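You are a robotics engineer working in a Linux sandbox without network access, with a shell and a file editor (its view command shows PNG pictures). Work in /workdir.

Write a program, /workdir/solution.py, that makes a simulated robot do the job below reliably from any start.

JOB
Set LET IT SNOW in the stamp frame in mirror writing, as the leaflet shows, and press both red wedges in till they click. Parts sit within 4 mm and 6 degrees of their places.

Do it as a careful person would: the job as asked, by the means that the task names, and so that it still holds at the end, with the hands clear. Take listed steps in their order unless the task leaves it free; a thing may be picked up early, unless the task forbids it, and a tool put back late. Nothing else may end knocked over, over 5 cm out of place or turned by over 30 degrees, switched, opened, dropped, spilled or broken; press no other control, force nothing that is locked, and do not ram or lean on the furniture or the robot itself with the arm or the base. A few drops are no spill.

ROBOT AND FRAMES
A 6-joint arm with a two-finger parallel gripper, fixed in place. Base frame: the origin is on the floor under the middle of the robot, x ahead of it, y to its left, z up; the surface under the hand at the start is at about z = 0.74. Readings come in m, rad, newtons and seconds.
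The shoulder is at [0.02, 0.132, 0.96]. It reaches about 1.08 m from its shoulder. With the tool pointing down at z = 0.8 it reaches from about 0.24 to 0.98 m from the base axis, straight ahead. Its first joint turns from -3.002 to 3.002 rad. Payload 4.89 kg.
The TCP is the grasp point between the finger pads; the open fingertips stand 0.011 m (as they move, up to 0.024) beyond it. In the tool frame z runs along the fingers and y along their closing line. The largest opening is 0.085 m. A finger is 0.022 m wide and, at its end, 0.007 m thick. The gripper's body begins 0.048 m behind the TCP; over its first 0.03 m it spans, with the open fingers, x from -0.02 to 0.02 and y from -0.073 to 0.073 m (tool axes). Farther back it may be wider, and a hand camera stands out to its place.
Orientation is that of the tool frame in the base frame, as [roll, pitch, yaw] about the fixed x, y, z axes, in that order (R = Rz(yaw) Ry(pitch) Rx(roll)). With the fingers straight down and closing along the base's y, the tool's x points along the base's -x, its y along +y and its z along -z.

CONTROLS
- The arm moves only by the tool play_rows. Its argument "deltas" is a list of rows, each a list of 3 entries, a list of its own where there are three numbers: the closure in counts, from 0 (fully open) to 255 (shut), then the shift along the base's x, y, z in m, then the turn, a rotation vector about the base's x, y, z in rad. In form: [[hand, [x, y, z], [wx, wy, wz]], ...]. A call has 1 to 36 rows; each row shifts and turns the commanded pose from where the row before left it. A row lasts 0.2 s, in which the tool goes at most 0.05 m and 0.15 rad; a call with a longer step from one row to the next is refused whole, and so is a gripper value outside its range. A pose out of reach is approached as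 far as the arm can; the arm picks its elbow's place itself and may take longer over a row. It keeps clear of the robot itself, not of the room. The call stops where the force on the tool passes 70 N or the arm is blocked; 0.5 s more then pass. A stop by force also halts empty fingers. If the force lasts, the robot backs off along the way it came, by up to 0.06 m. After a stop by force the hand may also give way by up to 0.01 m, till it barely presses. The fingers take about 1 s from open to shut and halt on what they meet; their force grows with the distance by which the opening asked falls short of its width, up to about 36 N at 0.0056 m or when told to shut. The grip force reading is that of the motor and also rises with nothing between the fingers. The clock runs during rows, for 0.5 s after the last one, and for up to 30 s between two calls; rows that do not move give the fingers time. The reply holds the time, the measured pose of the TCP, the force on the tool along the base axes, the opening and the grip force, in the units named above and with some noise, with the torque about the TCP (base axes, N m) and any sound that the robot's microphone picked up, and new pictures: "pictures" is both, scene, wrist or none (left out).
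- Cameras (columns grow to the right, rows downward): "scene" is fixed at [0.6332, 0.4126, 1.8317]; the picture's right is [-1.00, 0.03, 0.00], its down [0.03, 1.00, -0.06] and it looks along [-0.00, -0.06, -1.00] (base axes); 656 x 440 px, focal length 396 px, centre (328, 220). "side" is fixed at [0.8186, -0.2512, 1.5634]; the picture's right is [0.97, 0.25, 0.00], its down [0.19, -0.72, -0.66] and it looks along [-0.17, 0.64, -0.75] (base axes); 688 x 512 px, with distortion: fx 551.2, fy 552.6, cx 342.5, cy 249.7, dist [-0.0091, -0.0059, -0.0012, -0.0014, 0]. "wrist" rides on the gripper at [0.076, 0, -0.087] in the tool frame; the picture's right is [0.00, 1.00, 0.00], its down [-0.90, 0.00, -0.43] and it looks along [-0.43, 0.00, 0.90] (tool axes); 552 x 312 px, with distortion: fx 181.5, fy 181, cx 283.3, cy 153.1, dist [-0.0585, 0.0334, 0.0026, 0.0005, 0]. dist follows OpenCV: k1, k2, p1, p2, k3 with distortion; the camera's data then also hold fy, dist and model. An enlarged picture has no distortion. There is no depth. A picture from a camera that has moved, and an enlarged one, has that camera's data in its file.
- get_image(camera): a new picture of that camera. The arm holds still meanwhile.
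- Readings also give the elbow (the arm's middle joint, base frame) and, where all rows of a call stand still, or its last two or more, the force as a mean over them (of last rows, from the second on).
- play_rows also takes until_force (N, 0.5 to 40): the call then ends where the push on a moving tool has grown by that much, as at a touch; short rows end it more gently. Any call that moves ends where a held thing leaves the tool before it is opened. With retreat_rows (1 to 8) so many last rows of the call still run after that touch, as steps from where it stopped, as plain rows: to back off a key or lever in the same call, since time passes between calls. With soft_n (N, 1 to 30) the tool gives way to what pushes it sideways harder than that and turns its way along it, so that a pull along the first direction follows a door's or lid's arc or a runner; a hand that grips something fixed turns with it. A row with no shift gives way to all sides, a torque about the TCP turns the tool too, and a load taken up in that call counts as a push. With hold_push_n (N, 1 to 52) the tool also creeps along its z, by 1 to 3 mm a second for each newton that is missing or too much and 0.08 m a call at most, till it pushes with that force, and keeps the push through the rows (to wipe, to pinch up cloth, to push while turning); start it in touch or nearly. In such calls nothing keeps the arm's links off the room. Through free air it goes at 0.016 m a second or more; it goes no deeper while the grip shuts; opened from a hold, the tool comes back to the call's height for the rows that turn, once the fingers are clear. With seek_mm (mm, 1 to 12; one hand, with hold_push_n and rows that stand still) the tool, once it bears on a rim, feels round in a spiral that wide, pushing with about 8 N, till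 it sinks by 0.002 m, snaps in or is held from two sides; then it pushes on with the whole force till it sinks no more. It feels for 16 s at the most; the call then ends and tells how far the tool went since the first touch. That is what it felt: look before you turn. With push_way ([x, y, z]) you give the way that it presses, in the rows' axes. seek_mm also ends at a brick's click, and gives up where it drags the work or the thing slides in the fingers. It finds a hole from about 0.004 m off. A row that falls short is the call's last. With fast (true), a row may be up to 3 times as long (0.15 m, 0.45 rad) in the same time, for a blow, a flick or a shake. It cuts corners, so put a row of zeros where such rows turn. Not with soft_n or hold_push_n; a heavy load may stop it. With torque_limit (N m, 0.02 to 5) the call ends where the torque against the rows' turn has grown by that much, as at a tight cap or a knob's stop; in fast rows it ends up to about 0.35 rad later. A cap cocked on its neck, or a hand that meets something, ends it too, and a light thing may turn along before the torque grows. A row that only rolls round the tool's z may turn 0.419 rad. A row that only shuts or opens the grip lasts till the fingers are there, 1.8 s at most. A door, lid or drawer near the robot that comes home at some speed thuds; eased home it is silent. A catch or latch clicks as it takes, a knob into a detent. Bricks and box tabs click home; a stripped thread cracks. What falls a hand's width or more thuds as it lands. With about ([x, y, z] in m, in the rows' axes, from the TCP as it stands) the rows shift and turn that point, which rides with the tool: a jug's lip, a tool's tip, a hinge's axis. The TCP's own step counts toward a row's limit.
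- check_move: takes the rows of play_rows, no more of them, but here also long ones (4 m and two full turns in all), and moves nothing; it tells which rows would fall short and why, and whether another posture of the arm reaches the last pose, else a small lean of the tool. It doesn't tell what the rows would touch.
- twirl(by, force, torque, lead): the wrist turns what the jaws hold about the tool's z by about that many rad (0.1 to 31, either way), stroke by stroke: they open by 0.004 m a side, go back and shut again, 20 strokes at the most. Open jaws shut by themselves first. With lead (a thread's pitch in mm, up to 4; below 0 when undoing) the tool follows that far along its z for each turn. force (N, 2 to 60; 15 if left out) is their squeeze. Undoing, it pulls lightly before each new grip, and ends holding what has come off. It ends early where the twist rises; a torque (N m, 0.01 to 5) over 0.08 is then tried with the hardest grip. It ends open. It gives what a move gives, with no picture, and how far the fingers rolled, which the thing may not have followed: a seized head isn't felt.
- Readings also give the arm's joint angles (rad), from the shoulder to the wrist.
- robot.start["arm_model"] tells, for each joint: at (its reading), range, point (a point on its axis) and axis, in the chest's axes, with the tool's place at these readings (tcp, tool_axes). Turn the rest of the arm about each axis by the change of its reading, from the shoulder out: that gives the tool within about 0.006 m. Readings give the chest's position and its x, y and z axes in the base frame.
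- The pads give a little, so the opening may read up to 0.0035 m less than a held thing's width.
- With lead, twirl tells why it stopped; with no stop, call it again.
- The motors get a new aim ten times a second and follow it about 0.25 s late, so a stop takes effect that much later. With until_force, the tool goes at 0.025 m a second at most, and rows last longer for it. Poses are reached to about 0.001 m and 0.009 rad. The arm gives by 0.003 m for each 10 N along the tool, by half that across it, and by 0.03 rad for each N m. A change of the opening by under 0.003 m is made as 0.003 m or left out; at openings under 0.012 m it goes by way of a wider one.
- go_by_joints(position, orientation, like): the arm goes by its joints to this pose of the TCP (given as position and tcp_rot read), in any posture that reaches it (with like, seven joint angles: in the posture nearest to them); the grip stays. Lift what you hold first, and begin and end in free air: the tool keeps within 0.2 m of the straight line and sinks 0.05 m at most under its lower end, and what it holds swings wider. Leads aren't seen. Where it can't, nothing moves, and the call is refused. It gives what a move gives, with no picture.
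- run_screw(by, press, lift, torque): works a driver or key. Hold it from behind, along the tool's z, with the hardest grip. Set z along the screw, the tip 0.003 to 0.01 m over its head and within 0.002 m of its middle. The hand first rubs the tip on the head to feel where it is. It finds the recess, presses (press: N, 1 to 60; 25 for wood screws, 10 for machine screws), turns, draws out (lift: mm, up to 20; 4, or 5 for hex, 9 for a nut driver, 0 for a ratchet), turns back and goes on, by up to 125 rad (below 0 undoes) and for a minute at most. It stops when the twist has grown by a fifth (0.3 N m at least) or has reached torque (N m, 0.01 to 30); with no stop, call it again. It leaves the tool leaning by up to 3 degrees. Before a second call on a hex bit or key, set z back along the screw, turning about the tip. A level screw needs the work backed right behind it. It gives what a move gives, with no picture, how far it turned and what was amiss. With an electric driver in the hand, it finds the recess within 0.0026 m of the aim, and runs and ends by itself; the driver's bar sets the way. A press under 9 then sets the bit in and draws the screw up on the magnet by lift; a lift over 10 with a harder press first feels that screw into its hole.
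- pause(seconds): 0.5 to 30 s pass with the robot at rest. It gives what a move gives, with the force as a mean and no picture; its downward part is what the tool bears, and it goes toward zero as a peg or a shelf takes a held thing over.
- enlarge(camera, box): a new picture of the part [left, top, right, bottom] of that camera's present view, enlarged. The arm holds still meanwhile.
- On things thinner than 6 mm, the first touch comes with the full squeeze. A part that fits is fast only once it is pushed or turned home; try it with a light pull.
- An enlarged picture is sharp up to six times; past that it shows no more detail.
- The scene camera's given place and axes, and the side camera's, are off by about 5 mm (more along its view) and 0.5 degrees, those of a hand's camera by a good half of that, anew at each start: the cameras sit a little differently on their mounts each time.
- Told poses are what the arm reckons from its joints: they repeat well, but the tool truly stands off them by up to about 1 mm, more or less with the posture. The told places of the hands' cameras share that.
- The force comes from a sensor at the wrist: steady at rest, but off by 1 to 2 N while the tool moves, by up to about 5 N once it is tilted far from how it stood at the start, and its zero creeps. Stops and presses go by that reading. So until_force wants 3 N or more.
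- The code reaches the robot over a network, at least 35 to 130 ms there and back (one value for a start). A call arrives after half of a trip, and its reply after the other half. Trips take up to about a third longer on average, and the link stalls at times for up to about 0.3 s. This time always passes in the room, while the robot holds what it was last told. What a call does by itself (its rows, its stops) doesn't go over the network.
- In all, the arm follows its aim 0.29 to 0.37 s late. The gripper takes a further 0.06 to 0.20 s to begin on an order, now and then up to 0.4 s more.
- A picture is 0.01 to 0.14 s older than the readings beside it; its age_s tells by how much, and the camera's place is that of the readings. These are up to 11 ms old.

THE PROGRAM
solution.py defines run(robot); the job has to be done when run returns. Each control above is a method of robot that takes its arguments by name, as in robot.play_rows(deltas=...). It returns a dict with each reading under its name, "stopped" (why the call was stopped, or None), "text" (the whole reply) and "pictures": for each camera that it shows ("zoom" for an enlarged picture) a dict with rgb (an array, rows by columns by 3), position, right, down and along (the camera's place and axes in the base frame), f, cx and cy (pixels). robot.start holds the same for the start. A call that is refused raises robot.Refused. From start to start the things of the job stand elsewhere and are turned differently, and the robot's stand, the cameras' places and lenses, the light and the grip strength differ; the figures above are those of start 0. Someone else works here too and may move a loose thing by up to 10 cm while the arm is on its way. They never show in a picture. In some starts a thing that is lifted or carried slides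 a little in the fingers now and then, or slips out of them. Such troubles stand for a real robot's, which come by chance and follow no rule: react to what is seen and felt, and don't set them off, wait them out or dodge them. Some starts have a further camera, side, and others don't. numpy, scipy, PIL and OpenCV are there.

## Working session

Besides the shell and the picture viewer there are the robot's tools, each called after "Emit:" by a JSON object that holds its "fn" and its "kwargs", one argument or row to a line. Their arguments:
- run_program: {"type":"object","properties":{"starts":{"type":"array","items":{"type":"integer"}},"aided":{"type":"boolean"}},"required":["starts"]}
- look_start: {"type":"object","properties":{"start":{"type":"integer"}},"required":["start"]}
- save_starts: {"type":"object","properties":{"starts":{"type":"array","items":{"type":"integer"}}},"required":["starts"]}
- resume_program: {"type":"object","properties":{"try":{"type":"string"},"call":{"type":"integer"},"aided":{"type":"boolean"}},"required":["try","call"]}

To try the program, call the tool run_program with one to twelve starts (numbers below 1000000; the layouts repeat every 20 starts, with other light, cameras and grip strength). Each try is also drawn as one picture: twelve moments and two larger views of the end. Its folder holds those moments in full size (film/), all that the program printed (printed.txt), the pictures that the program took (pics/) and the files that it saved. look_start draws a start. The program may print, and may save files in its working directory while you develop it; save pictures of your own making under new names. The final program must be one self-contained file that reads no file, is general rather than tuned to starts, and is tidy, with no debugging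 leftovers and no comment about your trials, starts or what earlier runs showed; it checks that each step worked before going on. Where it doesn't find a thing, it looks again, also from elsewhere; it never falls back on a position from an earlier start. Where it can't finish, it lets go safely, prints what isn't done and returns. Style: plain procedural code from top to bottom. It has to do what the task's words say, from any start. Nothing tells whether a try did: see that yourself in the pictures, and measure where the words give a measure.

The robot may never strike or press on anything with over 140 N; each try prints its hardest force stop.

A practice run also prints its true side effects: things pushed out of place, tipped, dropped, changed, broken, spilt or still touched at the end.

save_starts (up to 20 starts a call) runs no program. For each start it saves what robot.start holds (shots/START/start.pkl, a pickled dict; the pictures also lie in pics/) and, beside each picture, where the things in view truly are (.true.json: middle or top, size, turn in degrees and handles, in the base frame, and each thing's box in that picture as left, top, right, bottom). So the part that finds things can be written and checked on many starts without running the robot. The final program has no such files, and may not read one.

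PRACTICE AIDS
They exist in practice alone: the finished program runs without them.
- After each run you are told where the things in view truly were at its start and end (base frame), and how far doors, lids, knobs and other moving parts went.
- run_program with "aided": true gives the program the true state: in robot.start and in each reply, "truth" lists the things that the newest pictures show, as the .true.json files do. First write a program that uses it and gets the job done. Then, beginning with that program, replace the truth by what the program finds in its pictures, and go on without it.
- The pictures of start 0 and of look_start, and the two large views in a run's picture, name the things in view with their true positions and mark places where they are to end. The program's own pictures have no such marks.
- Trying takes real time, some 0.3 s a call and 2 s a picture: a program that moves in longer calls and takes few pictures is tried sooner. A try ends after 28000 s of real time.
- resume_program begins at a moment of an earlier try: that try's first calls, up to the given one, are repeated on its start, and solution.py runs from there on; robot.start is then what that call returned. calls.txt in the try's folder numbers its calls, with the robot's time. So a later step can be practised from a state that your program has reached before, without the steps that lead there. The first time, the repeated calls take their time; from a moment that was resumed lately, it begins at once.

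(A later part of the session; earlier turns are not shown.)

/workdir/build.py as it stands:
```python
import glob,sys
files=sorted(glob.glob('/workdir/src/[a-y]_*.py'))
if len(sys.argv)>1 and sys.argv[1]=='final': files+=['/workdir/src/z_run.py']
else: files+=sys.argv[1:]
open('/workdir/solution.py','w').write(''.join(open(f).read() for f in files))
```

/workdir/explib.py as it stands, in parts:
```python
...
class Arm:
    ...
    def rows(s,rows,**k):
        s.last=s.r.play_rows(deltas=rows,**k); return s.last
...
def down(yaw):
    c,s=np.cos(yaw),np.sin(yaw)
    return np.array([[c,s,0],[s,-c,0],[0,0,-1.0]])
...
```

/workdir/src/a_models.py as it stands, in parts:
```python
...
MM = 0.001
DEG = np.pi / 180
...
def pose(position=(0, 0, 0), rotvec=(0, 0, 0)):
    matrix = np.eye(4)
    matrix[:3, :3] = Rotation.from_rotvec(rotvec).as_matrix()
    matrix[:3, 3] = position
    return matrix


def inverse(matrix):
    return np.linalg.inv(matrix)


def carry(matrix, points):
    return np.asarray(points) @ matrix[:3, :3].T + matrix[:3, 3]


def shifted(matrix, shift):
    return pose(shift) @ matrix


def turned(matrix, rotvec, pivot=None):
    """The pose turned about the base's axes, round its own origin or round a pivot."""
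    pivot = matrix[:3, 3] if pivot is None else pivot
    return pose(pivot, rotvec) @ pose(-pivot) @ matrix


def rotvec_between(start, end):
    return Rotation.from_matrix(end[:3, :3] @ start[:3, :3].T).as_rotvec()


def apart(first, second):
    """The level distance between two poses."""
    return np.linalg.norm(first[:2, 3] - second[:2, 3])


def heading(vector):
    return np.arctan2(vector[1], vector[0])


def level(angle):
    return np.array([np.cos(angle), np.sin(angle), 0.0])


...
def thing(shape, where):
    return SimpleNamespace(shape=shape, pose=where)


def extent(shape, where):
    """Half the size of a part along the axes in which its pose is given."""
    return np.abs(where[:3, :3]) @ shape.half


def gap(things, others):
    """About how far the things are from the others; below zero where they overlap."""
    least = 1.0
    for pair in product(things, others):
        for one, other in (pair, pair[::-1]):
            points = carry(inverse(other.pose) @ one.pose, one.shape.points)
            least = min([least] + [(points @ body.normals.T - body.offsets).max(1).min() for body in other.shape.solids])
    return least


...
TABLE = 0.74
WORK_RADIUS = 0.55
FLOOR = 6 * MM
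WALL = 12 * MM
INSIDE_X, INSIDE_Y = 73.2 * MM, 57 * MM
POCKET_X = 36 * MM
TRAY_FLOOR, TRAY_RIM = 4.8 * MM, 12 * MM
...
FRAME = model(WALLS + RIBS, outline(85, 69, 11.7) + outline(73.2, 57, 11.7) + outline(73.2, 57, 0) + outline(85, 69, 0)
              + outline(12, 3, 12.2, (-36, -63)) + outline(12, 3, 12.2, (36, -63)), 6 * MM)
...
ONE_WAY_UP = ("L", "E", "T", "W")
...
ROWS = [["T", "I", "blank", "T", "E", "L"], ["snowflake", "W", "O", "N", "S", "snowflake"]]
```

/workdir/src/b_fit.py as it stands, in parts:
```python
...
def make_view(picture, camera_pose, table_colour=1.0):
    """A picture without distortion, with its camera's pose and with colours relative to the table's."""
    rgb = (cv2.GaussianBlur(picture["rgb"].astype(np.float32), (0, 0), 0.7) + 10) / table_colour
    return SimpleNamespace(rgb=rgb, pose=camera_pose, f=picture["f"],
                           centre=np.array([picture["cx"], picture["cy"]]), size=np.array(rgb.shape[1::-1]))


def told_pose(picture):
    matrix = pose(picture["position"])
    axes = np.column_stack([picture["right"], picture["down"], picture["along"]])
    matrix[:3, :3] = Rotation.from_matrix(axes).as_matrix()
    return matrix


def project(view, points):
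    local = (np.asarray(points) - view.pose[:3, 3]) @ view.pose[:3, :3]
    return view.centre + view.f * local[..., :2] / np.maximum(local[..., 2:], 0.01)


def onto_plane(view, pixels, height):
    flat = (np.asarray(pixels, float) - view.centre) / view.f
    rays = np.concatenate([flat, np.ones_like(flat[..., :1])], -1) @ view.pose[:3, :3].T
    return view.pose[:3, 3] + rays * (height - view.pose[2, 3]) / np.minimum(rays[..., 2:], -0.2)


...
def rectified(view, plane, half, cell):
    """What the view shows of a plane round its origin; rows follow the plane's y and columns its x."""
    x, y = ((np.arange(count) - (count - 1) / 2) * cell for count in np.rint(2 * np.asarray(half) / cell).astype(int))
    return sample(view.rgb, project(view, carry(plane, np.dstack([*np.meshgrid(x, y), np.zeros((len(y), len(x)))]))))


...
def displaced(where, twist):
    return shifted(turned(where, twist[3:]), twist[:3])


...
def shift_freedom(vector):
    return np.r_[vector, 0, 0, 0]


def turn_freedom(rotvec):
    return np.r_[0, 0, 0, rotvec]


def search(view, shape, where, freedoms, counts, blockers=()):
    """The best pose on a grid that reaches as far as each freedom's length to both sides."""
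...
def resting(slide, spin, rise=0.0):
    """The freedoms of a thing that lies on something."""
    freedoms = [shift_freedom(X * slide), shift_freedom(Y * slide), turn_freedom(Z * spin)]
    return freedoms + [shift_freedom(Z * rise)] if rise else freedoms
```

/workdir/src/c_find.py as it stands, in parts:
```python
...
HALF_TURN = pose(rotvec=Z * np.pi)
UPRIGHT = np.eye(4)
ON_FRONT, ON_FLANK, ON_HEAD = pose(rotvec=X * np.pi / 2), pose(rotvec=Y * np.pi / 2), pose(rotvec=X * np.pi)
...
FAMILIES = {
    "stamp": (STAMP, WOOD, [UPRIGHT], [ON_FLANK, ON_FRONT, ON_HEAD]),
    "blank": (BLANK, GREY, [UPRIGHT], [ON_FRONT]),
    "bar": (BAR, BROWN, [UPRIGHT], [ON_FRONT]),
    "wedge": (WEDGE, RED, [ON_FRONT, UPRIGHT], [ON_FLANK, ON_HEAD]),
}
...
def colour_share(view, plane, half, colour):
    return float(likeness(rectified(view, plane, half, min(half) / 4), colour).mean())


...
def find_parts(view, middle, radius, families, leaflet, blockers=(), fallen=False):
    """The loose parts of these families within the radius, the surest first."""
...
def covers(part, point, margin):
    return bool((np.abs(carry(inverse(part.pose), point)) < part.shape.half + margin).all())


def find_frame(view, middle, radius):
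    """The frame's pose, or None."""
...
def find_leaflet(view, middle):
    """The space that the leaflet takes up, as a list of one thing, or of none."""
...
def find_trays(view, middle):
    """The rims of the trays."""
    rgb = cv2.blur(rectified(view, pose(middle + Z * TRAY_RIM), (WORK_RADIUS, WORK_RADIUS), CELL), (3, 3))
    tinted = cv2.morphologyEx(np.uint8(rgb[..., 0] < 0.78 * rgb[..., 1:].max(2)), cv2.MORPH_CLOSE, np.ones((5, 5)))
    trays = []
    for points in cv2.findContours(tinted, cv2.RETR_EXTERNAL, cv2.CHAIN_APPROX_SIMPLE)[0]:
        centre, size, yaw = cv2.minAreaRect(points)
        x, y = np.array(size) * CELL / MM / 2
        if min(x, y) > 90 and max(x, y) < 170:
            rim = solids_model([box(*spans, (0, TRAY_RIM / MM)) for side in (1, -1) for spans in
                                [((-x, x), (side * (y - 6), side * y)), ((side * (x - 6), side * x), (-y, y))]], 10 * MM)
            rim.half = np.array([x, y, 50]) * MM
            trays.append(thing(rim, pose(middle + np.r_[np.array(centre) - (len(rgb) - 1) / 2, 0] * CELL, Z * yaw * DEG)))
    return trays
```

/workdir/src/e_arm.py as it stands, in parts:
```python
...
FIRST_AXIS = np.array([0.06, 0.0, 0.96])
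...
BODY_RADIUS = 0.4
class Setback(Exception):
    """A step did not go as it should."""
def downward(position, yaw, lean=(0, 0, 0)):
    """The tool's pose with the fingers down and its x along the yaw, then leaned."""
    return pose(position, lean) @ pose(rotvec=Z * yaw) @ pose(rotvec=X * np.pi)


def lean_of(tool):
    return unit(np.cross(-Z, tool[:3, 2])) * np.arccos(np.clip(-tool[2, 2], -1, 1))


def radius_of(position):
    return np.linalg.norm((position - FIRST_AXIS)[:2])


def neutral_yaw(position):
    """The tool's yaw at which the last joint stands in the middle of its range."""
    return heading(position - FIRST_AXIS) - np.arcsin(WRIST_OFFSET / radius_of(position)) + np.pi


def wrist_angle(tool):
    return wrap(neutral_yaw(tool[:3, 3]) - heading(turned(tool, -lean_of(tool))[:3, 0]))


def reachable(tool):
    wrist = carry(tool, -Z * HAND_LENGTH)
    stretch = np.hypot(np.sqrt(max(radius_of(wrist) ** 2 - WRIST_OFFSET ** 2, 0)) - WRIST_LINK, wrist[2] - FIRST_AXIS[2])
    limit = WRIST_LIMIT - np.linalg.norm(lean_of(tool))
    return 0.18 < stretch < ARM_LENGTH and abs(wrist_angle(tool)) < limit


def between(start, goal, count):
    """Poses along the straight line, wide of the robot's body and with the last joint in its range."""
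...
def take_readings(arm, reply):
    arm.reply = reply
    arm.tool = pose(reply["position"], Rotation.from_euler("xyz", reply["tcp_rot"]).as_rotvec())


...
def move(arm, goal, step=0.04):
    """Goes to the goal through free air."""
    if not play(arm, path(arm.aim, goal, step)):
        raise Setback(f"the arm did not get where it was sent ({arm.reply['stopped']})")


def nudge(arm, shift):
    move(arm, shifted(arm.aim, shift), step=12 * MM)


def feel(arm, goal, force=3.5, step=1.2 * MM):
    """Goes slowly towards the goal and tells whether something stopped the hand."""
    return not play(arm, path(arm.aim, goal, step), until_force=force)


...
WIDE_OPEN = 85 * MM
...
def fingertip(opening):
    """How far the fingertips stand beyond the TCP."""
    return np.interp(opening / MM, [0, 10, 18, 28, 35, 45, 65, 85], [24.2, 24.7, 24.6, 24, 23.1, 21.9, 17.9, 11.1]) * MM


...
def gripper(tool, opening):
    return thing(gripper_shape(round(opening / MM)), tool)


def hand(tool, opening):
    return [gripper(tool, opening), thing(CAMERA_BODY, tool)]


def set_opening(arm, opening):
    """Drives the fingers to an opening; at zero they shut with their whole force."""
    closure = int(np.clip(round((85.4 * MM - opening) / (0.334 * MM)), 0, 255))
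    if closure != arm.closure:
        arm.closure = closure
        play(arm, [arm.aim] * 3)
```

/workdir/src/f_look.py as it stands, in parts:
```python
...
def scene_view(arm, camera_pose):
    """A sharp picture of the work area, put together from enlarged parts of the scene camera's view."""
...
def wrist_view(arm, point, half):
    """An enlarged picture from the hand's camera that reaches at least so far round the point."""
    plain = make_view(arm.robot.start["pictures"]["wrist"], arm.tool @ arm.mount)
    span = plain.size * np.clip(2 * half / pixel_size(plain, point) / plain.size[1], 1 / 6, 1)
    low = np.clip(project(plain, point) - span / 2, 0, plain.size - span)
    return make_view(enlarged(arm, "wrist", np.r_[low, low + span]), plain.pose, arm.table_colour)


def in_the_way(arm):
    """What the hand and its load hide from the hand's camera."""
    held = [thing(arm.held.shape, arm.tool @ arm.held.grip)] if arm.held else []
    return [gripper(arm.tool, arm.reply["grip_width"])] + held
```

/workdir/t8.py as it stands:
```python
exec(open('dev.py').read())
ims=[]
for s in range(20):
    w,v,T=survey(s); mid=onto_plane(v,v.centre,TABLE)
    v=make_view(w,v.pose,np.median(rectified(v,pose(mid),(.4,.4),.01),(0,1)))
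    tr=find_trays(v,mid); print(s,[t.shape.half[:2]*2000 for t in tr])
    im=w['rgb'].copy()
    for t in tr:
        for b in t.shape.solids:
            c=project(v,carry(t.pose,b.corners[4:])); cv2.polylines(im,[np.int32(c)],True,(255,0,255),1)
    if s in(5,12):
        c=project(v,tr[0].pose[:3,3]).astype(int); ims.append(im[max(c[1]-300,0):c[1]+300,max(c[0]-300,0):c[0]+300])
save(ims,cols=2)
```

View /workdir/pics/a.png

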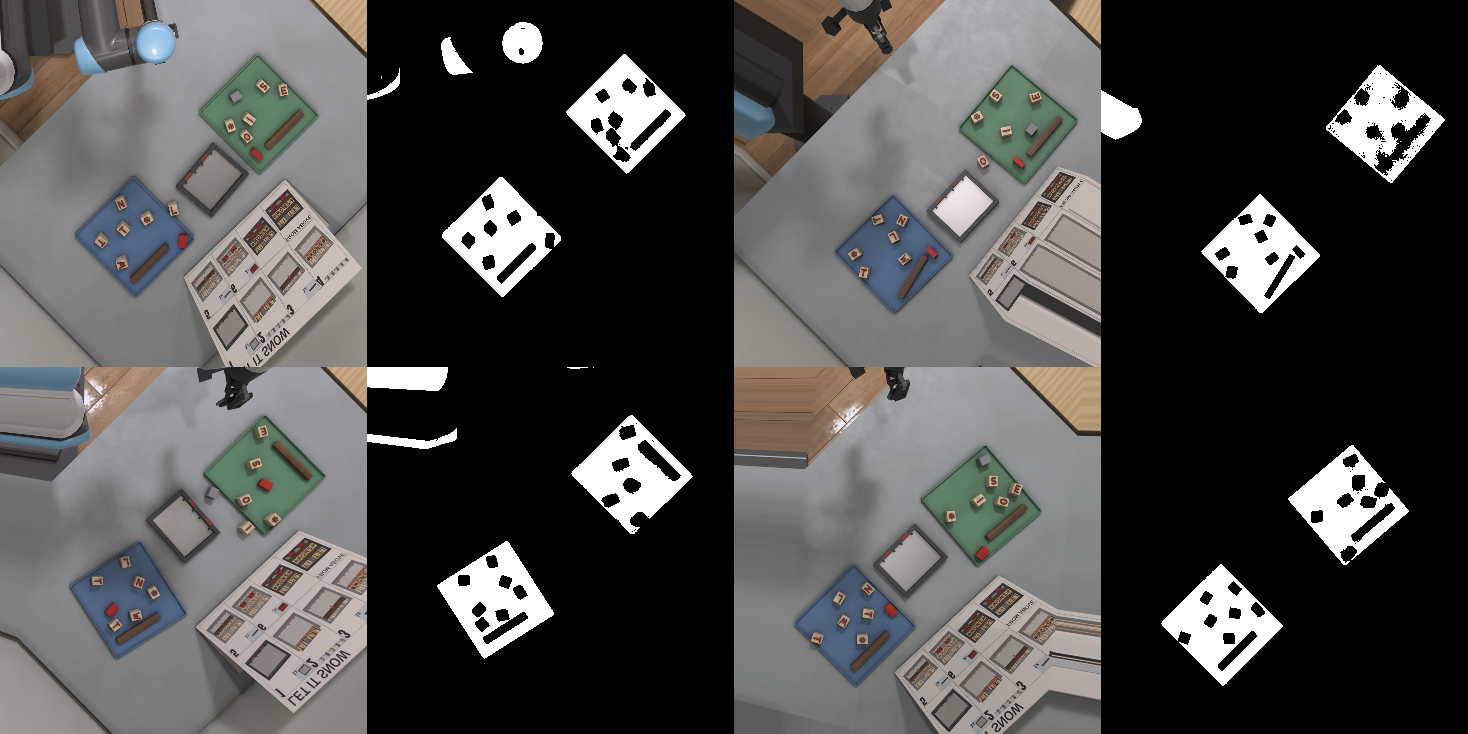

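```bash
cd /workdir && sed -i 's/< 0.78 \* rgb/< 0.85 * rgb/' src/c_find.py && python3 t8.py | grep -c 'array.*array' 
sed -i 's/^GREY = /BARE = (0, 0, 0), (0.04, 0.04, 0.4)\nGREY = /' src/a_models.py
python3 - <<'EOF'
s=open('/workdir/src/a_models.py').read()
s=s.replace('''def gap(things, others):''','''def lowest(things):
    return min(carry(one.pose, one.shape.points)[:, 2].min() for one in things)


def gap(things, others):''')
open('/workdir/src/a_models.py','w').write(s)
s=open('/workdir/src/f_look.py').read()
a=s.index('def in_the_way')
s=s[:a]+'''def load(arm, tool):
    return [thing(arm.held.shape, tool @ arm.held.grip)] if arm.held else []


def in_the_way(arm):
    """What hides things from the hand's camera."""
    return [gripper(arm.tool, arm.reply["grip_width"])] + load(arm, arm.tool)
'''
open('/workdir/src/f_look.py','w').write(s)
EOF
cat > src/g_bench.py <<'EOF'


# ---------------------------------------------------------------- getting about over the table

CARRY_HEIGHT = TABLE + 48 * MM


def outward(position):
    return level(heading(position - FIRST_AXIS))


def raised(arm, tool):
    """The pose lifted till the hand and its load pass over all the parts."""
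    return shifted(tool, Z * max(CARRY_HEIGHT - lowest(hand(tool, 0) + load(arm, tool)), 0))


def within_reach(tool):
    """The pose leaned outward about the fingertips as far as the arm needs to get there."""
    axis, tips = np.cross(outward(tool[:3, 3]), Z), carry(tool, Z * fingertip(0))
    leaned = [turned(tool, axis * lean * DEG, tips) for lean in range(0, 30, 3)]
    return next((one for one in leaned if reachable(one)), tool)


def pulled_back(tool, distance):
    position = tool[:3, 3] - outward(tool[:3, 3]) * np.clip(radius_of(tool[:3, 3]) - BODY_RADIUS, 0, distance)
    return downward(position, neutral_yaw(position) - wrist_angle(tool), lean_of(tool))


def travel(arm, bench, goal):
    """Goes up, and then over the parts and wide of the leaflet to the goal."""
    above = raised(arm, arm.aim)
    if above[2, 3] > arm.aim[2, 3] + 2 * MM:
        move(arm, above, step=12 * MM)
    routes = [[goal]] + [[pulled_back(above, distance), pulled_back(goal, distance), goal] for distance in (0.06, 0.15)]

    def leeway(route):
        tools = [tool for start, end in zip([above] + route, route) for tool in between(start, end, 10)]
        return min(gap([one for tool in tools for one in hand(tool, WIDE_OPEN) + load(arm, tool)], bench.leaflet), 15 * MM)

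    for stop in max(routes, key=lambda route: round(leeway(route) / (3 * MM))):
        move(arm, stop)


def placed(bench):
    return [thing(seat.shape, bench.frame @ seat.filled) for seat in bench.seats if seat.filled is not None]


def obstacles(bench, but=None):
    loose = [part for part in bench.parts if part is not but]
    return [thing(FRAME, bench.frame)] + placed(bench) + loose + bench.trays + bench.leaflet


def in_frame(bench, position, margin=0.0):
    return bool((np.abs(carry(inverse(bench.frame), position)[:2]) < np.array([INSIDE_X, INSIDE_Y]) + margin).all())


def ground(bench, position):
    """The height of the surface under a place."""
    on_tray = any(covers(tray, position, 0) for tray in bench.trays)
    return bench.frame[2, 3] - (0 if in_frame(bench, position) else FLOOR - TRAY_FLOOR * on_tray)


# ---------------------------------------------------------------- knowing where things are

FRAME_CORNERS = np.array(list(product((-85, 85), (-69, 69), (6,)))) * MM

# The last joint's angle, the TCP's height over the frame, and the frame's middle along the tool's x and y.
CALIBRATION_VIEWS = [(0, 0.14, 0.025, 0), (1.1, 0.1, 0.03, 0.04), (2.2, 0.13, 0.04, 0), (0.4, 0.08, 0.05, -0.04),
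                     (-1.1, 0.15, -0.02, -0.03), (-2.2, 0.1, 0.04, 0.03)]


def park(arm, bench, choice):
    """Takes the arm out of the scene camera's way, to the best place or a later choice."""
    view = make_view(arm.robot.start["pictures"]["scene"], bench.scene_pose)
    headings = np.clip(heading(bench.middle - FIRST_AXIS) + np.array([-40, 0, 40]) * DEG, -1.1, 1.1)
    spots = [FIRST_AXIS + BODY_RADIUS * level(angle) for angle in headings]
    spots.sort(key=lambda spot: -np.linalg.norm(
        onto_plane(view, project(view, [spot, spot + 0.3 * Z]), TABLE) - bench.middle, axis=1).min())
    spot = spots[choice % len(spots)]
    travel(arm, bench, downward(spot, neutral_yaw(spot)))


def overview(arm, bench, choice=0):
    park(arm, bench, choice)
    return scene_view(arm, bench.scene_pose)


def over_frame(bench, angle, height, ahead, aside):
    middle = bench.frame[:3, 3]
    return within_reach(downward(middle + Z * height, neutral_yaw(middle) - angle) @ pose([-ahead, -aside, 0]))


def sight_frame(arm, bench):
    """Finds the frame from close by, and takes the table's colour from its surroundings."""
    travel(arm, bench, over_frame(bench, *CALIBRATION_VIEWS[0]))
    arm.table_colour = 1.0
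    view = wrist_view(arm, bench.frame[:3, 3], 0.2)
    front = bench.frame[:3, 3] - outward(bench.frame[:3, 3]) * 0.15
    arm.table_colour = np.median(rectified(view, pose(front), (0.06, 0.06), 4 * MM), (0, 1))
    view.rgb /= arm.table_colour
    frame = find_frame(view, bench.frame[:3, 3], 0.12)
    if frame is None:
        raise Setback("the frame is not where it was seen")
    bench.frame = shifted(frame, Z * (bench.frame - frame)[2, 3])


def touch_floor(arm, bench):
    """Feels for the height of the frame's floor."""
    set_opening(arm, 0)
    tool = over_frame(bench, 0, fingertip(0), 0, 0)
    travel(arm, bench, raised(arm, tool))
    move(arm, shifted(tool, Z * 20 * MM))
    if not feel(arm, shifted(tool, -Z * 10 * MM)):
        raise Setback("the frame's floor was not felt")
    bench.frame[2, 3] = lowest([gripper(arm.tool, 0)]) + 0.3 * MM
    nudge(arm, Z * 45 * MM)


def calibrate(arm, bench):
    """Works out how the hand's camera sits, from views of the frame all round."""
    set_opening(arm, WIDE_OPEN)
    sights = []
    for stand in CALIBRATION_VIEWS:
        travel(arm, bench, over_frame(bench, *stand))
        view = wrist_view(arm, bench.frame[:3, 3], 0.13)
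        where = search(view, FRAME, bench.frame, resting(12 * MM, 2 * DEG, 6 * MM), (19, 19, 5, 5), in_the_way(arm))
        tilts = [turn_freedom(X * DEG), turn_freedom(Y * DEG)]
        where, score = refine([view], FRAME, where, resting(3 * MM, 2 * DEG, 3 * MM) + tilts, in_the_way(arm))
        if score > 0.5:
            sights.append((arm.tool, carry(inverse(view.pose) @ where, FRAME_CORNERS)))

    def corrected(change):
        return arm.mount @ pose(change[:3], change[3:6]), displaced(bench.frame, np.r_[change[6:8], 0, 0, 0, change[8]])

    def misses(change):
        mount, frame = corrected(change)
        return np.ravel([carry(tool @ mount, seen) - carry(frame, FRAME_CORNERS) for tool, seen in sights])

    if len(sights) < 4:
        raise Setback("the frame was not seen clearly")
    fit = least_squares(misses, np.zeros(9), loss="soft_l1", f_scale=0.5 * MM, x_scale=MM)
    if np.median(np.abs(fit.fun)) > 0.8 * MM:
        raise Setback("the views of the frame do not agree")
    arm.mount, bench.frame = corrected(fit.x)


def locate_frame(arm, bench, choice):
    """Finds the frame and the leaflet, and brings both cameras into line with the arm."""
    view = overview(arm, bench, choice)
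    seen = find_frame(view, bench.middle, 0.35)
    if seen is None:
        raise Setback("the frame was not found")
    bench.frame = shifted(seen, Z * (TABLE + FLOOR - seen[2, 3]))
    bench.leaflet = find_leaflet(view, bench.middle)
    sight_frame(arm, bench)
    touch_floor(arm, bench)
    calibrate(arm, bench)
    bench.scene_pose = shifted(bench.scene_pose, (bench.frame - seen)[:3, 3])


def check_frame(arm, bench):
    """Corrects the frame's place by a look from where the hand is."""
    view = wrist_view(arm, bench.frame[:3, 3], 0.11)
    blockers = in_the_way(arm) + placed(bench)
    where = search(view, FRAME, bench.frame, resting(3 * MM, 1 * DEG), (9, 9, 3), blockers)
    where, score = refine([view], FRAME, where, resting(2 * MM, 1 * DEG), blockers)
    if score < 0.4:
        raise Setback("the frame is not where it was")
    bench.frame = where


def free_spot(view, bench):
    """A bare place on the table in front of the frame, for setting a part down."""
    middle = bench.frame[:3, 3] - Z * FLOOR
    back = -outward(middle)
    spots = [middle + back * way + np.cross(Z, back) * side for way in (0.15, 0.18, 0.21) for side in (0, -0.06, 0.06)]

    def merit(spot):
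        crowding = sum(max(0.13 - apart(part.pose, pose(spot)), 0) for part in bench.parts)
        bare = colour_share(view, pose(spot), (0.08, 0.08), BARE)
        return bare - 10 * crowding - 10 * max(BODY_RADIUS + 0.02 - radius_of(spot), 0) - abs(radius_of(spot) - 0.5)

    return max(spots, key=merit)


def survey(arm, bench, choice=0, fallen=False):
    """Finds the loose parts and what stands round them."""
    view = overview(arm, bench, choice)
    middle = bench.frame[:3, 3] * [1, 1, 0] + Z * TABLE
    bench.leaflet = find_leaflet(view, middle)
    bench.trays = find_trays(view, middle)
    parts = find_parts(view, middle, WORK_RADIUS, FAMILIES, bench.leaflet, fallen=fallen)
    bench.parts = [part for part in parts if not any(covers(one, part.pose[:3, 3], 0) for one in placed(bench))]
    for part in bench.parts:
        part.pose = shifted(part.pose, Z * (ground(bench, part.pose[:3, 3]) - lowest([part])))
    bench.stage = free_spot(view, bench)
EOF
cat > src/h_grasp.py <<'EOF'


# ---------------------------------------------------------------- choosing a grasp

QUARTER_TURNS = [pose(rotvec=rotvec) for rotvec in Rotation.create_group("O").as_rotvec()]
PICK_PLAY, RELEASE_PLAY = 5 * MM, 4 * MM
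HOVER = 35 * MM


def upright(where):
    return where[2, 2] > 0.7


def grasps(part, leans):
    """The ways to take a part from above, each with the tool's pose, the part's pose in the tool and a cost."""
    for turn in QUARTER_TURNS:
        square, half = part.pose @ turn, extent(part.shape, inverse(turn))
        if square[2, 2] < -0.7 and half[1] < 20 * MM:
            slides = (0, -20, 20, -40, 40) if half[0] > 30 * MM else (0,)
            back = pose(-Z * fingertip(2 * half[1]))
            for depth, slide, (pitch, roll) in product((11, 7.5, 4.5), slides, leans):
                tips = square @ pose([slide * MM, 0, depth * MM - half[2]], Y * pitch * DEG)
                yield SimpleNamespace(tool=tips @ pose(rotvec=X * roll * DEG) @ back, grip=inverse(tips @ back) @ part.pose,
                                      width=2 * half[1], cost=8 / depth + abs(slide) / 25 + abs(pitch) / 8 + abs(roll) / 3)


PLAIN_LEANS = list(product((0, -8, 8, -16, 16), (0,))) + list(product((0,), (-5, 5, -10, 10)))
TURNING_LEANS = list(product((-35, 35, -55, 55), (0,)))


def room(bench, part, tool, opening):
    """How far the hand stays from everything but the part."""
    things = hand(tool, opening)
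    return min(lowest(things) - ground(bench, tool[:3, 3]), gap(things, obstacles(bench, part)))


def plan(bench, part, targets, leans=PLAIN_LEANS):
    """The best grasp with which the part can be taken and let go at one of the targets, or None."""
    options = []
    for grasp, target in product(grasps(part, leans), targets):
        release = target @ inverse(grasp.grip)
        if release[2, 2] < -0.5 and all(reachable(shifted(tool, Z * lift)) for tool in (grasp.tool, release) for lift in (0, HOVER)):
            twist = abs(wrist_angle(grasp.tool) - wrist_angle(release))
            options.append((grasp.cost + twist / 20 + abs(lean_of(release) @ np.cross(Z, outward(release[:3, 3]))) / 2, grasp, target))
    best, least, rooms = None, np.inf, {}
    for cost, grasp, target in sorted(options, key=lambda option: option[0]):
        if cost >= least:
            break
        if id(grasp) not in rooms:
            rooms[id(grasp)] = room(bench, part, grasp.tool, grasp.width + PICK_PLAY)
        cost += max(2 - rooms[id(grasp)] / MM, 0)
        if cost < least and rooms[id(grasp)] > 0 and room(bench, part, target @ inverse(grasp.grip), grasp.width + RELEASE_PLAY) > 0:
            best, least = SimpleNamespace(**vars(grasp), target=target), cost
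    return best


def on_stage(bench, part, stance):
    """Poses all round in which the part could stand on the free spot."""
    middle = bench.stage + Z * extent(part.shape, stance)[2]
    return [turned(shifted(stance, middle - stance[:3, 3]), Z * yaw * DEG) for yaw in range(0, 360, 30)]


def nearest_stance(where):
    return max(QUARTER_TURNS, key=lambda turn: turn[2, :3] @ where[2, :3])


def onward_plan(bench, part, seat):
    """A plan that brings an upright part to its seat, or turns any other part towards upright."""
    if upright(part.pose):
        turns = [UPRIGHT] if part.name in ONE_WAY_UP else [UPRIGHT, HALF_TURN]
        return plan(bench, part, [bench.frame @ seat.entry @ turn for turn in turns])
    stances = [UPRIGHT] if part.pose[2, 2] > -0.7 else [ON_FRONT, ON_FLANK]
    return plan(bench, part, [where for stance in stances for where in on_stage(bench, part, stance)], TURNING_LEANS)


def next_plan(bench, part, seat):
    """The onward plan, or else one that first sets the part down where an onward plan can be made."""
    best = onward_plan(bench, part, seat)
    if best is None:
        here, handy = part.pose, []
        for where in on_stage(bench, part, nearest_stance(here)):
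            part.pose = where
            handy += [where] if onward_plan(bench, part, seat) else []
        part.pose = here
        best = plan(bench, part, handy)
    if best is None:
        raise Setback(f"there is no way to grip the {part.name}")
    return best


# ---------------------------------------------------------------- picking up and setting down

def inspect(arm, bench, part):
    """Brings the part's pose up to date by a look from where the hand is."""
    middle = part.pose[:3, 3]
    view = wrist_view(arm, middle, np.linalg.norm(part.shape.half) + 25 * MM)
    found = find_parts(view, middle, 20 * MM, [part.family], [], in_the_way(arm), fallen=part.fallen)
    if not found:
        bench.parts.remove(part)
        raise Setback(f"the {part.name} is not where it was seen")
    seen = found[0]
    sight = seen.pose[:3, 3] - view.pose[:3, 3]
    where = shifted(seen.pose, sight / sight[2] * (ground(bench, middle) - lowest([seen])))
    where, _ = refine([view], part.shape, where, resting(2 * MM, 2 * DEG), in_the_way(arm))
    shift = (where[:3, 3] - middle) * [1, 1, 0]
    if np.linalg.norm(shift) < 10 * MM:
        for other in bench.parts + bench.trays:
            other.pose = shifted(other.pose, shift * (apart(other.pose, where) < 0.2))
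    part.pose, part.name = where, seen.name


def hover(arm, tool):
    return raised(arm, shifted(tool, Z * HOVER))


def pick(arm, bench, part, grasp):
    travel(arm, bench, hover(arm, grasp.tool))
    set_opening(arm, grasp.width + PICK_PLAY)
    if feel(arm, grasp.tool, 5, 4 * MM):
        raise Setback(f"the fingers met something beside the {part.name}")
    grip = inverse(arm.tool) @ grasp.tool @ grasp.grip
    grip[1, 3], grip[:3, :3] = 0, grasp.grip[:3, :3]
    set_opening(arm, 0)
    bench.parts.remove(part)
    if not -4 * MM < arm.reply["grip_width"] - grasp.width < 1.5 * MM:
        set_opening(arm, grasp.width + 2 * PICK_PLAY)
        raise Setback(f"the {part.name} did not come to lie between the fingers")
    arm.held = SimpleNamespace(part=part, shape=part.shape, grip=grip, width=grasp.width)


def check_load(arm, bench):
    """Sees how the part lies between the fingers."""
    where = arm.tool @ arm.held.grip
    view = wrist_view(arm, where[:3, 3], np.linalg.norm(arm.held.shape.half) + 15 * MM)
    blockers = [gripper(arm.tool, arm.held.width)] + placed(bench)
    x, y, z = arm.tool[:3, :3].T
    slips = [shift_freedom(x * 6 * MM), shift_freedom(z * 6 * MM), turn_freedom(y * 8 * DEG)]
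    starts = [where, search(view, arm.held.shape, where, slips, (13, 13, 9), blockers)]
    freedoms = [slip / 6 for slip in slips] + [shift_freedom(y * 0.5 * MM)]
    fits = [refine([view], arm.held.shape, start, freedoms, blockers) for start in starts]
    where, score = fits[fits[1][1] > fits[0][1] + 0.03]
    if score < 0.45:
        raise Setback(f"the {arm.held.part.name} does not lie in the fingers as it did")
    arm.held.grip = inverse(arm.tool) @ where


def let_go(arm, play):
    """Opens the fingers a little and lifts them clear."""
    width, arm.held = arm.held.width, None
    set_opening(arm, width + play)
    move(arm, hover(arm, arm.aim), step=8 * MM)


def set_down(arm, bench, target):
    """Puts the held part on the table."""
    part = arm.held.part
    travel(arm, bench, raised(arm, target @ inverse(arm.held.grip)))
    check_load(arm, bench)
    tool = target @ inverse(arm.held.grip)
    move(arm, shifted(tool, Z * 8 * MM), step=12 * MM)
    feel(arm, shifted(tool, -Z * 5 * MM))
    let_go(arm, 2 * PICK_PLAY)
    part.pose = target
    bench.parts.append(part)


def fetch(arm, bench, part, seat):
    """Gets the part into the hand in a way that suits its seat, by way of the free spot where needed."""
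    for _ in range(5):
        set_opening(arm, WIDE_OPEN)
        travel(arm, bench, hover(arm, next_plan(bench, part, seat).tool))
        inspect(arm, bench, part)
        if upright(part.pose) and part.name != seat.name:
            raise Setback(f"what was taken for the {seat.name} is the {part.name}")
        grasp = next_plan(bench, part, seat)
        if abs(wrist_angle(grasp.tool) - wrist_angle(arm.tool)) > 20 * DEG:
            travel(arm, bench, hover(arm, grasp.tool))
            inspect(arm, bench, part)
            grasp = next_plan(bench, part, seat)
        pick(arm, bench, part, grasp)
        if in_frame(bench, grasp.target[:3, 3]):
            return grasp.target
        set_down(arm, bench, grasp.target)
    raise Setback(f"the {part.name} could not be brought upright")
EOF
cat > src/i_set.py <<'EOF'


# ---------------------------------------------------------------- setting the parts in the frame

def make_seat(name, x, y, entry, snugs=()):
    """A part's place in the frame in mm, the offset at which it is let down, and the ways it is then slid."""
    family = name if name in FAMILIES else "stamp"
    shape = FAMILIES[family][0]
    home = pose([x * MM, y * MM, shape.half[2]])
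    return SimpleNamespace(name=name, family=family, shape=shape, home=home, entry=shifted(home, np.array(entry) * MM),
                           snugs=snugs, filled=None)


def make_seats():
    """The places in the leaflet's order."""
    seats = []
    for row, y, bar_entry in zip(ROWS, (42, -6), [(0, -17, 0.5), (0, -10.5, 9.5)]):
        seats += [make_seat(name, 61.2 - 24 * k, y, (-1.5, -1.5, 1), [X, Y]) for k, name in enumerate(row[:0:-1])]
        seats += [make_seat(row[0], -60, y, (0, -1.5, 1), [Y]), make_seat("bar", 0, y - 24, bar_entry)]
    return seats + [make_seat("wedge", side * POCKET_X / MM, -48, (0, 0, 1.5)) for side in (1, -1)]


def lower_in(arm, bench, seat, entry):
    """Lets the held part down into the frame, a little to one side where it catches."""
    for aside in np.array([0, 1, -1, 2, -2]) * MM:
        tool = bench.frame @ pose(X * aside) @ entry @ inverse(arm.held.grip)
        move(arm, shifted(tool, Z * (30 * MM - lowest([thing(seat.shape, entry)]))), step=12 * MM)
        feel(arm, tool, step=2 * MM)
        short = arm.tool[2, 3] - tool[2, 3]
        if short < 1.5 * MM:
            return
        nudge(arm, Z * 10 * MM)
        check_load(arm, bench)
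    raise Setback(f"the {seat.name} does not go down into its place")


def fingers_at(bench, x, y, z):
    """The tool's pose with the shut fingertips at this place in the frame, broadside to the rows."""
    tools = [downward(carry(bench.frame, [x, y, z + fingertip(0)]), heading(side * bench.frame[:3, 0])) for side in (1, -1)]
    return within_reach(min(tools, key=lambda tool: abs(wrist_angle(tool))))


def push_bar(arm, bench, seat):
    """Pushes a bar up to its row with the shut fingers."""
    set_opening(arm, 0)
    behind = seat.entry[1, 3] - 19 * MM
    over_wall = behind < -INSIDE_Y + 9 * MM
    tool = fingers_at(bench, 0, behind, WALL if over_wall else 0)
    travel(arm, bench, raised(arm, tool))
    move(arm, shifted(tool, Z * 18 * MM), step=12 * MM)
    feel(arm, shifted(tool, -Z * 3 * MM if over_wall else Z * 8 * MM))
    if over_wall:
        nudge(arm, Z * 1 * MM)
    feel(arm, shifted(arm.aim, bench.frame[:3, 1] * (seat.home[1, 3] - behind - 12 * MM)), 7, 2 * MM)
    nudge(arm, -bench.frame[:3, 1] * 2 * MM + Z * 2 * MM)


def see_seat(arm, bench, seat, expected):
    """The pose in the frame of the part in this seat, or None."""
    where = bench.frame @ expected
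    view = wrist_view(arm, where[:3, 3], np.linalg.norm(seat.shape.half) + 15 * MM)
    blockers = in_the_way(arm) + [one for one in placed(bench) if apart(one.pose, where) > 10 * MM]
    where = search(view, seat.shape, where, resting(3 * MM, 3 * DEG), (9, 9, 5), blockers)
    where, score = refine([view], seat.shape, where, resting(2 * MM, 2 * DEG), blockers)
    return inverse(bench.frame) @ where if score > 0.45 else None


def put_in(arm, bench, seat, target):
    """Sets the held part in its seat and checks that it sits there."""
    entry = inverse(bench.frame) @ target
    travel(arm, bench, raised(arm, target @ inverse(arm.held.grip)))
    check_frame(arm, bench)
    check_load(arm, bench)
    lower_in(arm, bench, seat, entry)
    for way in seat.snugs:
        feel(arm, shifted(arm.aim, bench.frame[:3, :3] @ way * 5 * MM), step=0.8 * MM)
    let_go(arm, RELEASE_PLAY)
    if seat.family == "bar":
        push_bar(arm, bench, seat)
        move(arm, hover(arm, arm.aim), step=12 * MM)
    set_opening(arm, WIDE_OPEN)
    seat.filled = see_seat(arm, bench, seat, seat.home)
    if seat.filled is None:
        raise Setback(f"the {seat.name} does not sit in its place")


def press_wedge(arm, bench, seat):
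    set_opening(arm, 0)
    tool = fingers_at(bench, *seat.filled[:2, 3], 2 * seat.shape.half[2])
    travel(arm, bench, raised(arm, tool))
    move(arm, shifted(tool, Z * 12 * MM), step=12 * MM)
    for force in (4, 10, 10, 10):
        feel(arm, shifted(tool, -Z * 15 * MM), force)
        print((arm.tool - tool)[2, 3] / MM, arm.reply["text"][:700])
    nudge(arm, Z * 30 * MM)


def fill(arm, bench, seat):
    fitting = [part for part in bench.parts if part.name == seat.name]
    if not fitting:
        raise Setback(f"the {seat.name} was not found")
    part = max(fitting, key=lambda part: part.score)
    part.fallen = False
    put_in(arm, bench, seat, fetch(arm, bench, part, seat))
EOF
cat > src/z_run.py <<'EOF'


def run(robot):
    pictures = robot.start["pictures"]
    arm = SimpleNamespace(robot=robot, closure=0, held=None, table_colour=1.0)
    take_readings(arm, robot.start)
    arm.aim = arm.tool
    arm.mount = inverse(arm.tool) @ told_pose(pictures["wrist"])
    scene = make_view(pictures["scene"], told_pose(pictures["scene"]))
    bench = SimpleNamespace(scene_pose=scene.pose, middle=onto_plane(scene, scene.centre, TABLE), leaflet=[], seats=make_seats())
    locate_frame(arm, bench, 0)
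    survey(arm, bench)
    for seat in bench.seats:
        fill(arm, bench, seat)
    for seat in bench.seats[-2:]:
        press_wedge(arm, bench, seat)
    park(arm, bench, 0)
EOF
cat > dbg.py <<'EOF'


# ======== development only ========
import time, functools, pickle, traceback
np.set_printoptions(precision=1,suppress=True,linewidth=200)
_G=SimpleNamespace(arm=None,bench=None,f=open("trace.txt","w"),views=[],truth=None)
def _log(*a): print("%6.1f"%(_G.arm.reply["clock"] if _G.arm else 0),*a,file=_G.f,flush=True)
def _p(T): return "[%.1f %.1f %.1f | %.1f %.1f %.1f]"%(*T[:3,3]/MM,*Rotation.from_matrix(T[:3,:3]).as_euler("xyz",degrees=True))
def _wrap(name,after=None,before=None):
    f=globals()[name]
    @functools.wraps(f)
    def g(*a,**k):
        if a and hasattr(a[0],"robot"): _G.arm=a[0]
        if len(a)>1 and hasattr(a[1],"seats"): _G.bench=a[1]
        b=before(*a,**k) if before else None
        try: r=f(*a,**k)
        except Exception as e:
            if not getattr(e,"_seen",0): _log("!!",name,type(e).__name__,e); e._seen=1
            raise
        if after: after(r,b,*a,**k)
        return r
    globals()[name]=g
def _true(where):
    T=_G.truth or []
    if not T: return ""
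    t=min(T,key=lambda t:np.linalg.norm(np.array(t["centre"])-where[:3,3]))
    return "vs %s d=%s yaw %.1f"%(t["name"],(where[:3,3]-t["centre"])/MM,(heading(where[:3,0])/DEG-t["yaw"]+90)%180-90)
_en=enlarged
def enlarged(arm,camera,corners):
    r=arm.robot.enlarge(camera=camera,box=[int(round(v)) for v in corners]); _G.truth=r.get("truth") or _G.truth; _G.n=getattr(_G,"n",0)+1; _G.pic=r["pictures"]["zoom"]
    return r["pictures"]["zoom"]
_rf=refine
def refine(views,shape,where,freedoms,blockers=()):
    r=_rf(views,shape,where,freedoms,blockers); _G.score=r[1]; _G.last=(views[0].pose,shape,r[0]); return r
def _keep(tag,shape,where):
    _G.views.append((tag,_G.n,{k:v for k,v in _G.pic.items() if k!="rgb"},_G.last[0],[k for k in("STAMP","BLANK","BAR","WEDGE","FRAME") if globals()[k] is shape][0],where,_G.arm.tool,_G.arm.reply["grip_width"],_G.arm.table_colour))
    return "#%d"%_G.n
_wrap("sight_frame",lambda r,b,arm,bench:_log("sight",_p(bench.frame),arm.table_colour,_true(bench.frame)))
_wrap("touch_floor",lambda r,b,arm,bench:_log("floor",bench.frame[2,3]/MM))
_ls=least_squares
def least_squares(*a,**k):
    r=_ls(*a,**k); _log("calib n",len(r.fun)//12,"median %.2f max %.2f"%(np.median(np.abs(r.fun))/MM,np.abs(r.fun).max()/MM),r.x/MM); return r
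_wrap("calibrate",lambda r,b,arm,bench:_log("calibrated",_p(bench.frame),_p(arm.mount),_true(bench.frame)))
_wrap("survey",lambda r,b,arm,bench,*a,**k:_log("survey",[(p.name,round(p.score,2)) for p in bench.parts],"trays",len(bench.trays),"leaflet",len(bench.leaflet),"stage",bench.stage/MM))
_wrap("fill",None,lambda arm,bench,seat:_log("== fill",seat.name,_p(seat.home)))
_wrap("next_plan",lambda r,b,bench,part,seat:_log(" plan %.1fs"%(time.process_time()-b),"grip",_p(r.grip),"cost %.1f w %.0f room %.1f wrist %.1f"%(r.cost,r.width/MM,room(bench,part,r.tool,r.width+PICK_PLAY)/MM,wrist_angle(r.tool)),"seat" if in_frame(bench,r.target[:3,3]) else "STAGE"),lambda *a:time.process_time())
_wrap("inspect",lambda r,b,arm,bench,part:_log(" inspect",_keep("inspect",part.shape,part.pose),part.name,"%.2f"%_G.score,_p(part.pose),"moved",(part.pose-b)[:3,3]/MM,_true(part.pose)),lambda arm,bench,part:part.pose)
_wrap("pick",lambda r,b,arm,*a:_log(" picked w %.1f"%(arm.reply["grip_width"]/MM),arm.reply["wrist_force"]))
_wrap("check_load",lambda r,b,arm,bench:_log(" load",_keep("load",arm.held.shape,arm.tool@arm.held.grip),"%.2f"%_G.score,"d",(arm.held.grip-b)[:3,3]/MM,rotvec_between(b,arm.held.grip)/DEG,_true(arm.tool@arm.held.grip)),lambda arm,bench:arm.held.grip)
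_wrap("check_frame",lambda r,b,arm,bench:_log(" frame",_keep("frame",FRAME,bench.frame),"%.2f"%_G.score,"d",_p(inverse(b)@bench.frame)),lambda arm,bench:bench.frame)
def _feel(r,b,arm,goal,*a,**k):
    F=_G.bench.frame; R=F[:3,:3].T
    _log("  feel",r,"short",R@(goal-arm.tool)[:3,3]/MM,"F",R@arm.reply["wrist_force"],"held "+_p(inverse(F)@arm.tool@arm.held.grip) if arm.held else "tips %s"%(carry(inverse(F)@arm.tool,Z*fingertip(0))/MM))
_wrap("feel",_feel)
_wrap("see_seat",lambda r,b,arm,bench,seat,*a:_log(" seat",seat.name,_keep("seat",seat.shape,_G.last[2]),"%.2f"%_G.score,r is not None and _p(inverse(seat.home)@r),_true(_G.last[2])))
def _play(r,b,arm,*a,**k):
    x={k:v for k,v in arm.reply.items() if "sound" in k or "hear" in k}
    if x or (not r and "as much as was asked" not in str(arm.reply["stopped"])): _log("  play",r,x,arm.reply["stopped"],arm.reply["text"][:200] if not r else "")
_wrap("play",_play)
_wrap("move")
_run=run
def run(robot):
    try: _run(robot)
    except Exception: _log(traceback.format_exc()); print("CRASH")
    pickle.dump(_G.views,open("views.pkl","wb"))
EOF
python3 build.py src/z_run.py dbg.py && python3 -c "import solution" && rm -f trace.txt
```

```text
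20
```

Emit:
{"fn": "run_program", "kwargs": {
  "starts": [1],
  "aided": true
}}

```text
start 1: the program ran to its end; ended at 52 s after 42 calls; force stops 0; side effects: none; picture: runs/017_start1/film.png
truly, at the start (base frame, m): stamp frame middle [0.612, -0.171, 0.749], turned -62.0 degrees; letter l stamp middle [0.547, 0.061, 0.759], turned 11.0 degrees; letter e stamp middle [0.526, -0.384, 0.759], turned 175.0 degrees; letter t stamp middle [0.632, 0.178, 0.759], turned 84.0 degrees; blank spacer middle [0.639, -0.33, 0.757], turned -131.0 degrees; letter i stamp middle [0.559, -0.524, 0.759], turned -101.0 degrees; letter t stamp middle [0.578, 0.173, 0.759], turned 144.0 degrees; snowflake stamp middle [0.504, 0.086, 0.759], turned 89.0 degrees; letter s stamp middle [0.538, -0.48, 0.759], turned -102.0 degrees; letter n stamp middle [0.523, 0.162, 0.759], turned -106.0 degrees; letter o stamp middle [0.581, -0.369, 0.759], turned 62.0 degrees; letter w stamp middle [0.653, 0.129, 0.759], turned 76.0 degrees; snowflake stamp middle [0.52, -0.326, 0.759], turned -88.0 degrees; spacing bar middle [0.698, 0.125, 0.752], turned -92.0 degrees; spacing bar middle [0.699, -0.453, 0.752], turned -90.0 degrees; locking wedge middle [0.565, 0.111, 0.753], turned -36.0 degrees
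truly, at the end (base frame, m): stamp frame middle [0.612, -0.171, 0.749], turned -62.0 degrees; letter l stamp middle [0.627, 0.034, 0.759], turned 11.0 degrees; letter e stamp middle [0.526, -0.384, 0.759], turned 175.0 degrees; letter t stamp middle [0.632, 0.178, 0.759], turned 84.0 degrees; blank spacer middle [0.639, -0.33, 0.757], turned -131.0 degrees; letter i stamp middle [0.559, -0.524, 0.759], turned -101.0 degrees; letter t stamp middle [0.578, 0.173, 0.759], turned 144.0 degrees; snowflake stamp middle [0.504, 0.086, 0.759], turned 89.0 degrees; letter s stamp middle [0.538, -0.48, 0.759], turned -102.0 degrees; letter n stamp middle [0.523, 0.162, 0.759], turned -106.0 degrees; letter o stamp middle [0.581, -0.369, 0.759], turned 62.0 degrees; letter w stamp middle [0.653, 0.129, 0.759], turned 76.0 degrees; snowflake stamp middle [0.52, -0.326, 0.759], turned -88.0 degrees; spacing bar middle [0.698, 0.125, 0.752], turned -92.0 degrees; spacing bar middle [0.699, -0.453, 0.752], turned -90.0 degrees; locking wedge middle [0.565, 0.111, 0.753], turned -36.0 degrees
CRASH
```

```bash
cd /workdir && ls runs/017_start1; cat runs/017_start1/trace.txt
```

```text
calls.txt
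film
film.png
pics
printed.txt
solution.py
trace.txt
views.pkl
   9.6 sight [613.8 -175.3 746.0 | 0.0 0.0 -61.9] [151.3 153.  144.5] vs stamp frame d=[ 1.8 -4.3 -3. ] yaw 0.1
  18.4   feel True short [ -0.8   0.1 -10. ] F [ 0.  -0.1  0.5] tips [ 0.9 -0.1  0. ]
  19.9 floor 746.2640017822193
  38.0 calib n 6 median 0.16 max 0.84 [ 1.7 -3.  -0.9  0.6 -3.3  8.1 -2.6  3.  -9. ]
  38.0 calibrated [611.2 -172.3 746.3 | 0.0 0.0 -62.4] [79.4 3.1 -85.6 | -25.5 0.0 90.4] vs stamp frame d=[-0.8 -1.3 -2.7] yaw -0.4
  43.8 survey [('T', 0.99), ('L', 0.99), ('W', 0.99), ('N', 0.99), ('S', 0.99), ('snowflake', 0.99), ('T', 0.99), ('bar', 0.98), ('E', 0.98), ('wedge', 0.98), ('bar', 0.98), ('blank', 0.97), ('I', 0.97), ('snowflake', 0.96), ('O', 0.94), ('wedge', 0.88), ('blank', 0.58)] trays 2 leaflet 0 stage [ 450.1 -184.8  740.3]
  43.8 == fill L [61.2 42.0 12.5 | 0.0 0.0 0.0]
  43.8  plan 0.1s grip [0.0 0.0 25.2 | -180.0 0.0 -180.0] cost 0.7 w 30 room 8.3 wrist -0.4 seat
  52.2 !! inspect Setback the L is not where it was seen
  52.2 Traceback (most recent call last):
  File "solution.py", line 1290, in run
    try: _run(robot)
         ~~~~^^^^^^^
  File "solution.py", line 1224, in run
    fill(arm, bench, seat)
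    ~~~~^^^^^^^^^^^^^^^^^^
  File "solution.py", line 1243, in g
    try: r=f(*a,**k)
           ~^^^^^^^^
  File "solution.py", line 1210, in fill
    put_in(arm, bench, seat, fetch(arm, bench, part, seat))
                             ~~~~~^^^^^^^^^^^^^^^^^^^^^^^^
  File "solution.py", line 1094, in fetch
    inspect(arm, bench, part)
    ~~~~~~~^^^^^^^^^^^^^^^^^^
  File "solution.py", line 1243, in g
    try: r=f(*a,**k)
           ~^^^^^^^^
  File "solution.py", line 1022, in inspect
    raise Setback(f"the {part.name} is not where it was seen")
<run_path>.Setback: the L is not where it was seen
```

```bash
cd /workdir && wc -l src/*; ls runs/017_start1/pics | head -60 | tr '\n' ' '; cat runs/017_start1/calls.txt | cut -c1-150 | head -50
```

```text
  200 src/a_models.py
  168 src/b_fit.py
  176 src/c_find.py
  136 src/e_arm.py
   46 src/f_look.py
  196 src/g_bench.py
  184 src/h_grasp.py
  104 src/i_set.py
   17 src/z_run.py
 1227 total
000_scene.json 000_scene.png 000_side.json 000_side.png 000_wrist.json 000_wrist.png 003_zoom.json 003_zoom.png 004_zoom.json 004_zoom.png 005_zoom.json 005_zoom.png 006_zoom.json 006_zoom.png 007_zoom.json 007_zoom.png 008_zoom.json 008_zoom.png 009_zoom.json 009_zoom.png 010_zoom.json 010_zoom.png 011_zoom.json 011_zoom.png 013_zoom.json 013_zoom.png 024_zoom.json 024_zoom.png 026_zoom.json 026_zoom.png 029_zoom.json 029_zoom.png 031_zoom.json 031_zoom.png 034_zoom.json 034_zoom.png 036_zoom.json 036_zoom.png 039_zoom.json 039_zoom.png 040_zoom.json 040_zoom.png 041_zoom.json 041_zoom.png 042_zoom.json 042_zoom.png 043_zoom.json 043_zoom.png 044_zoom.json 044_zoom.png 045_zoom.json 045_zoom.png 046_zoom.json 046_zoom.png 047_zoom.json 047_zoom.png 050_zoom.json 050_zoom.png 1 5.5 s play_rows
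2 5.6 s enlarge
3 5.7 s enlarge
4 5.7 s enlarge
5 5.8 s enlarge
6 5.9 s enlarge
7 6.0 s enlarge
8 6.0 s enlarge
9 6.1 s enlarge
10 6.2 s enlarge
11 9.6 s play_rows
12 9.6 s enlarge
13 12.1 s play_rows
14 13.2 s play_rows
15 14.0 s play_rows
16 18.4 s play_rows
17 19.9 s play_rows
18 22.4 s play_rows
19 23.4 s play_rows
20 23.5 s enlarge
21 26.0 s play_rows
22 26.1 s enlarge
23 28.6 s play_rows
24 28.7 s enlarge
25 32.2 s play_rows
26 32.3 s enlarge
27 35.4 s play_rows
28 35.4 s enlarge
29 38.0 s play_rows
30 38.0 s enlarge
31 43.8 s play_rows
32 43.8 s enlarge
33 43.9 s enlarge
34 44.0 s enlarge
35 44.0 s enlarge
36 44.1 s enlarge
37 44.2 s enlarge
38 44.3 s enlarge
39 44.4 s enlarge
40 44.4 s enlarge
41 52.2 s play_rows
42 52.2 s enlarge
```

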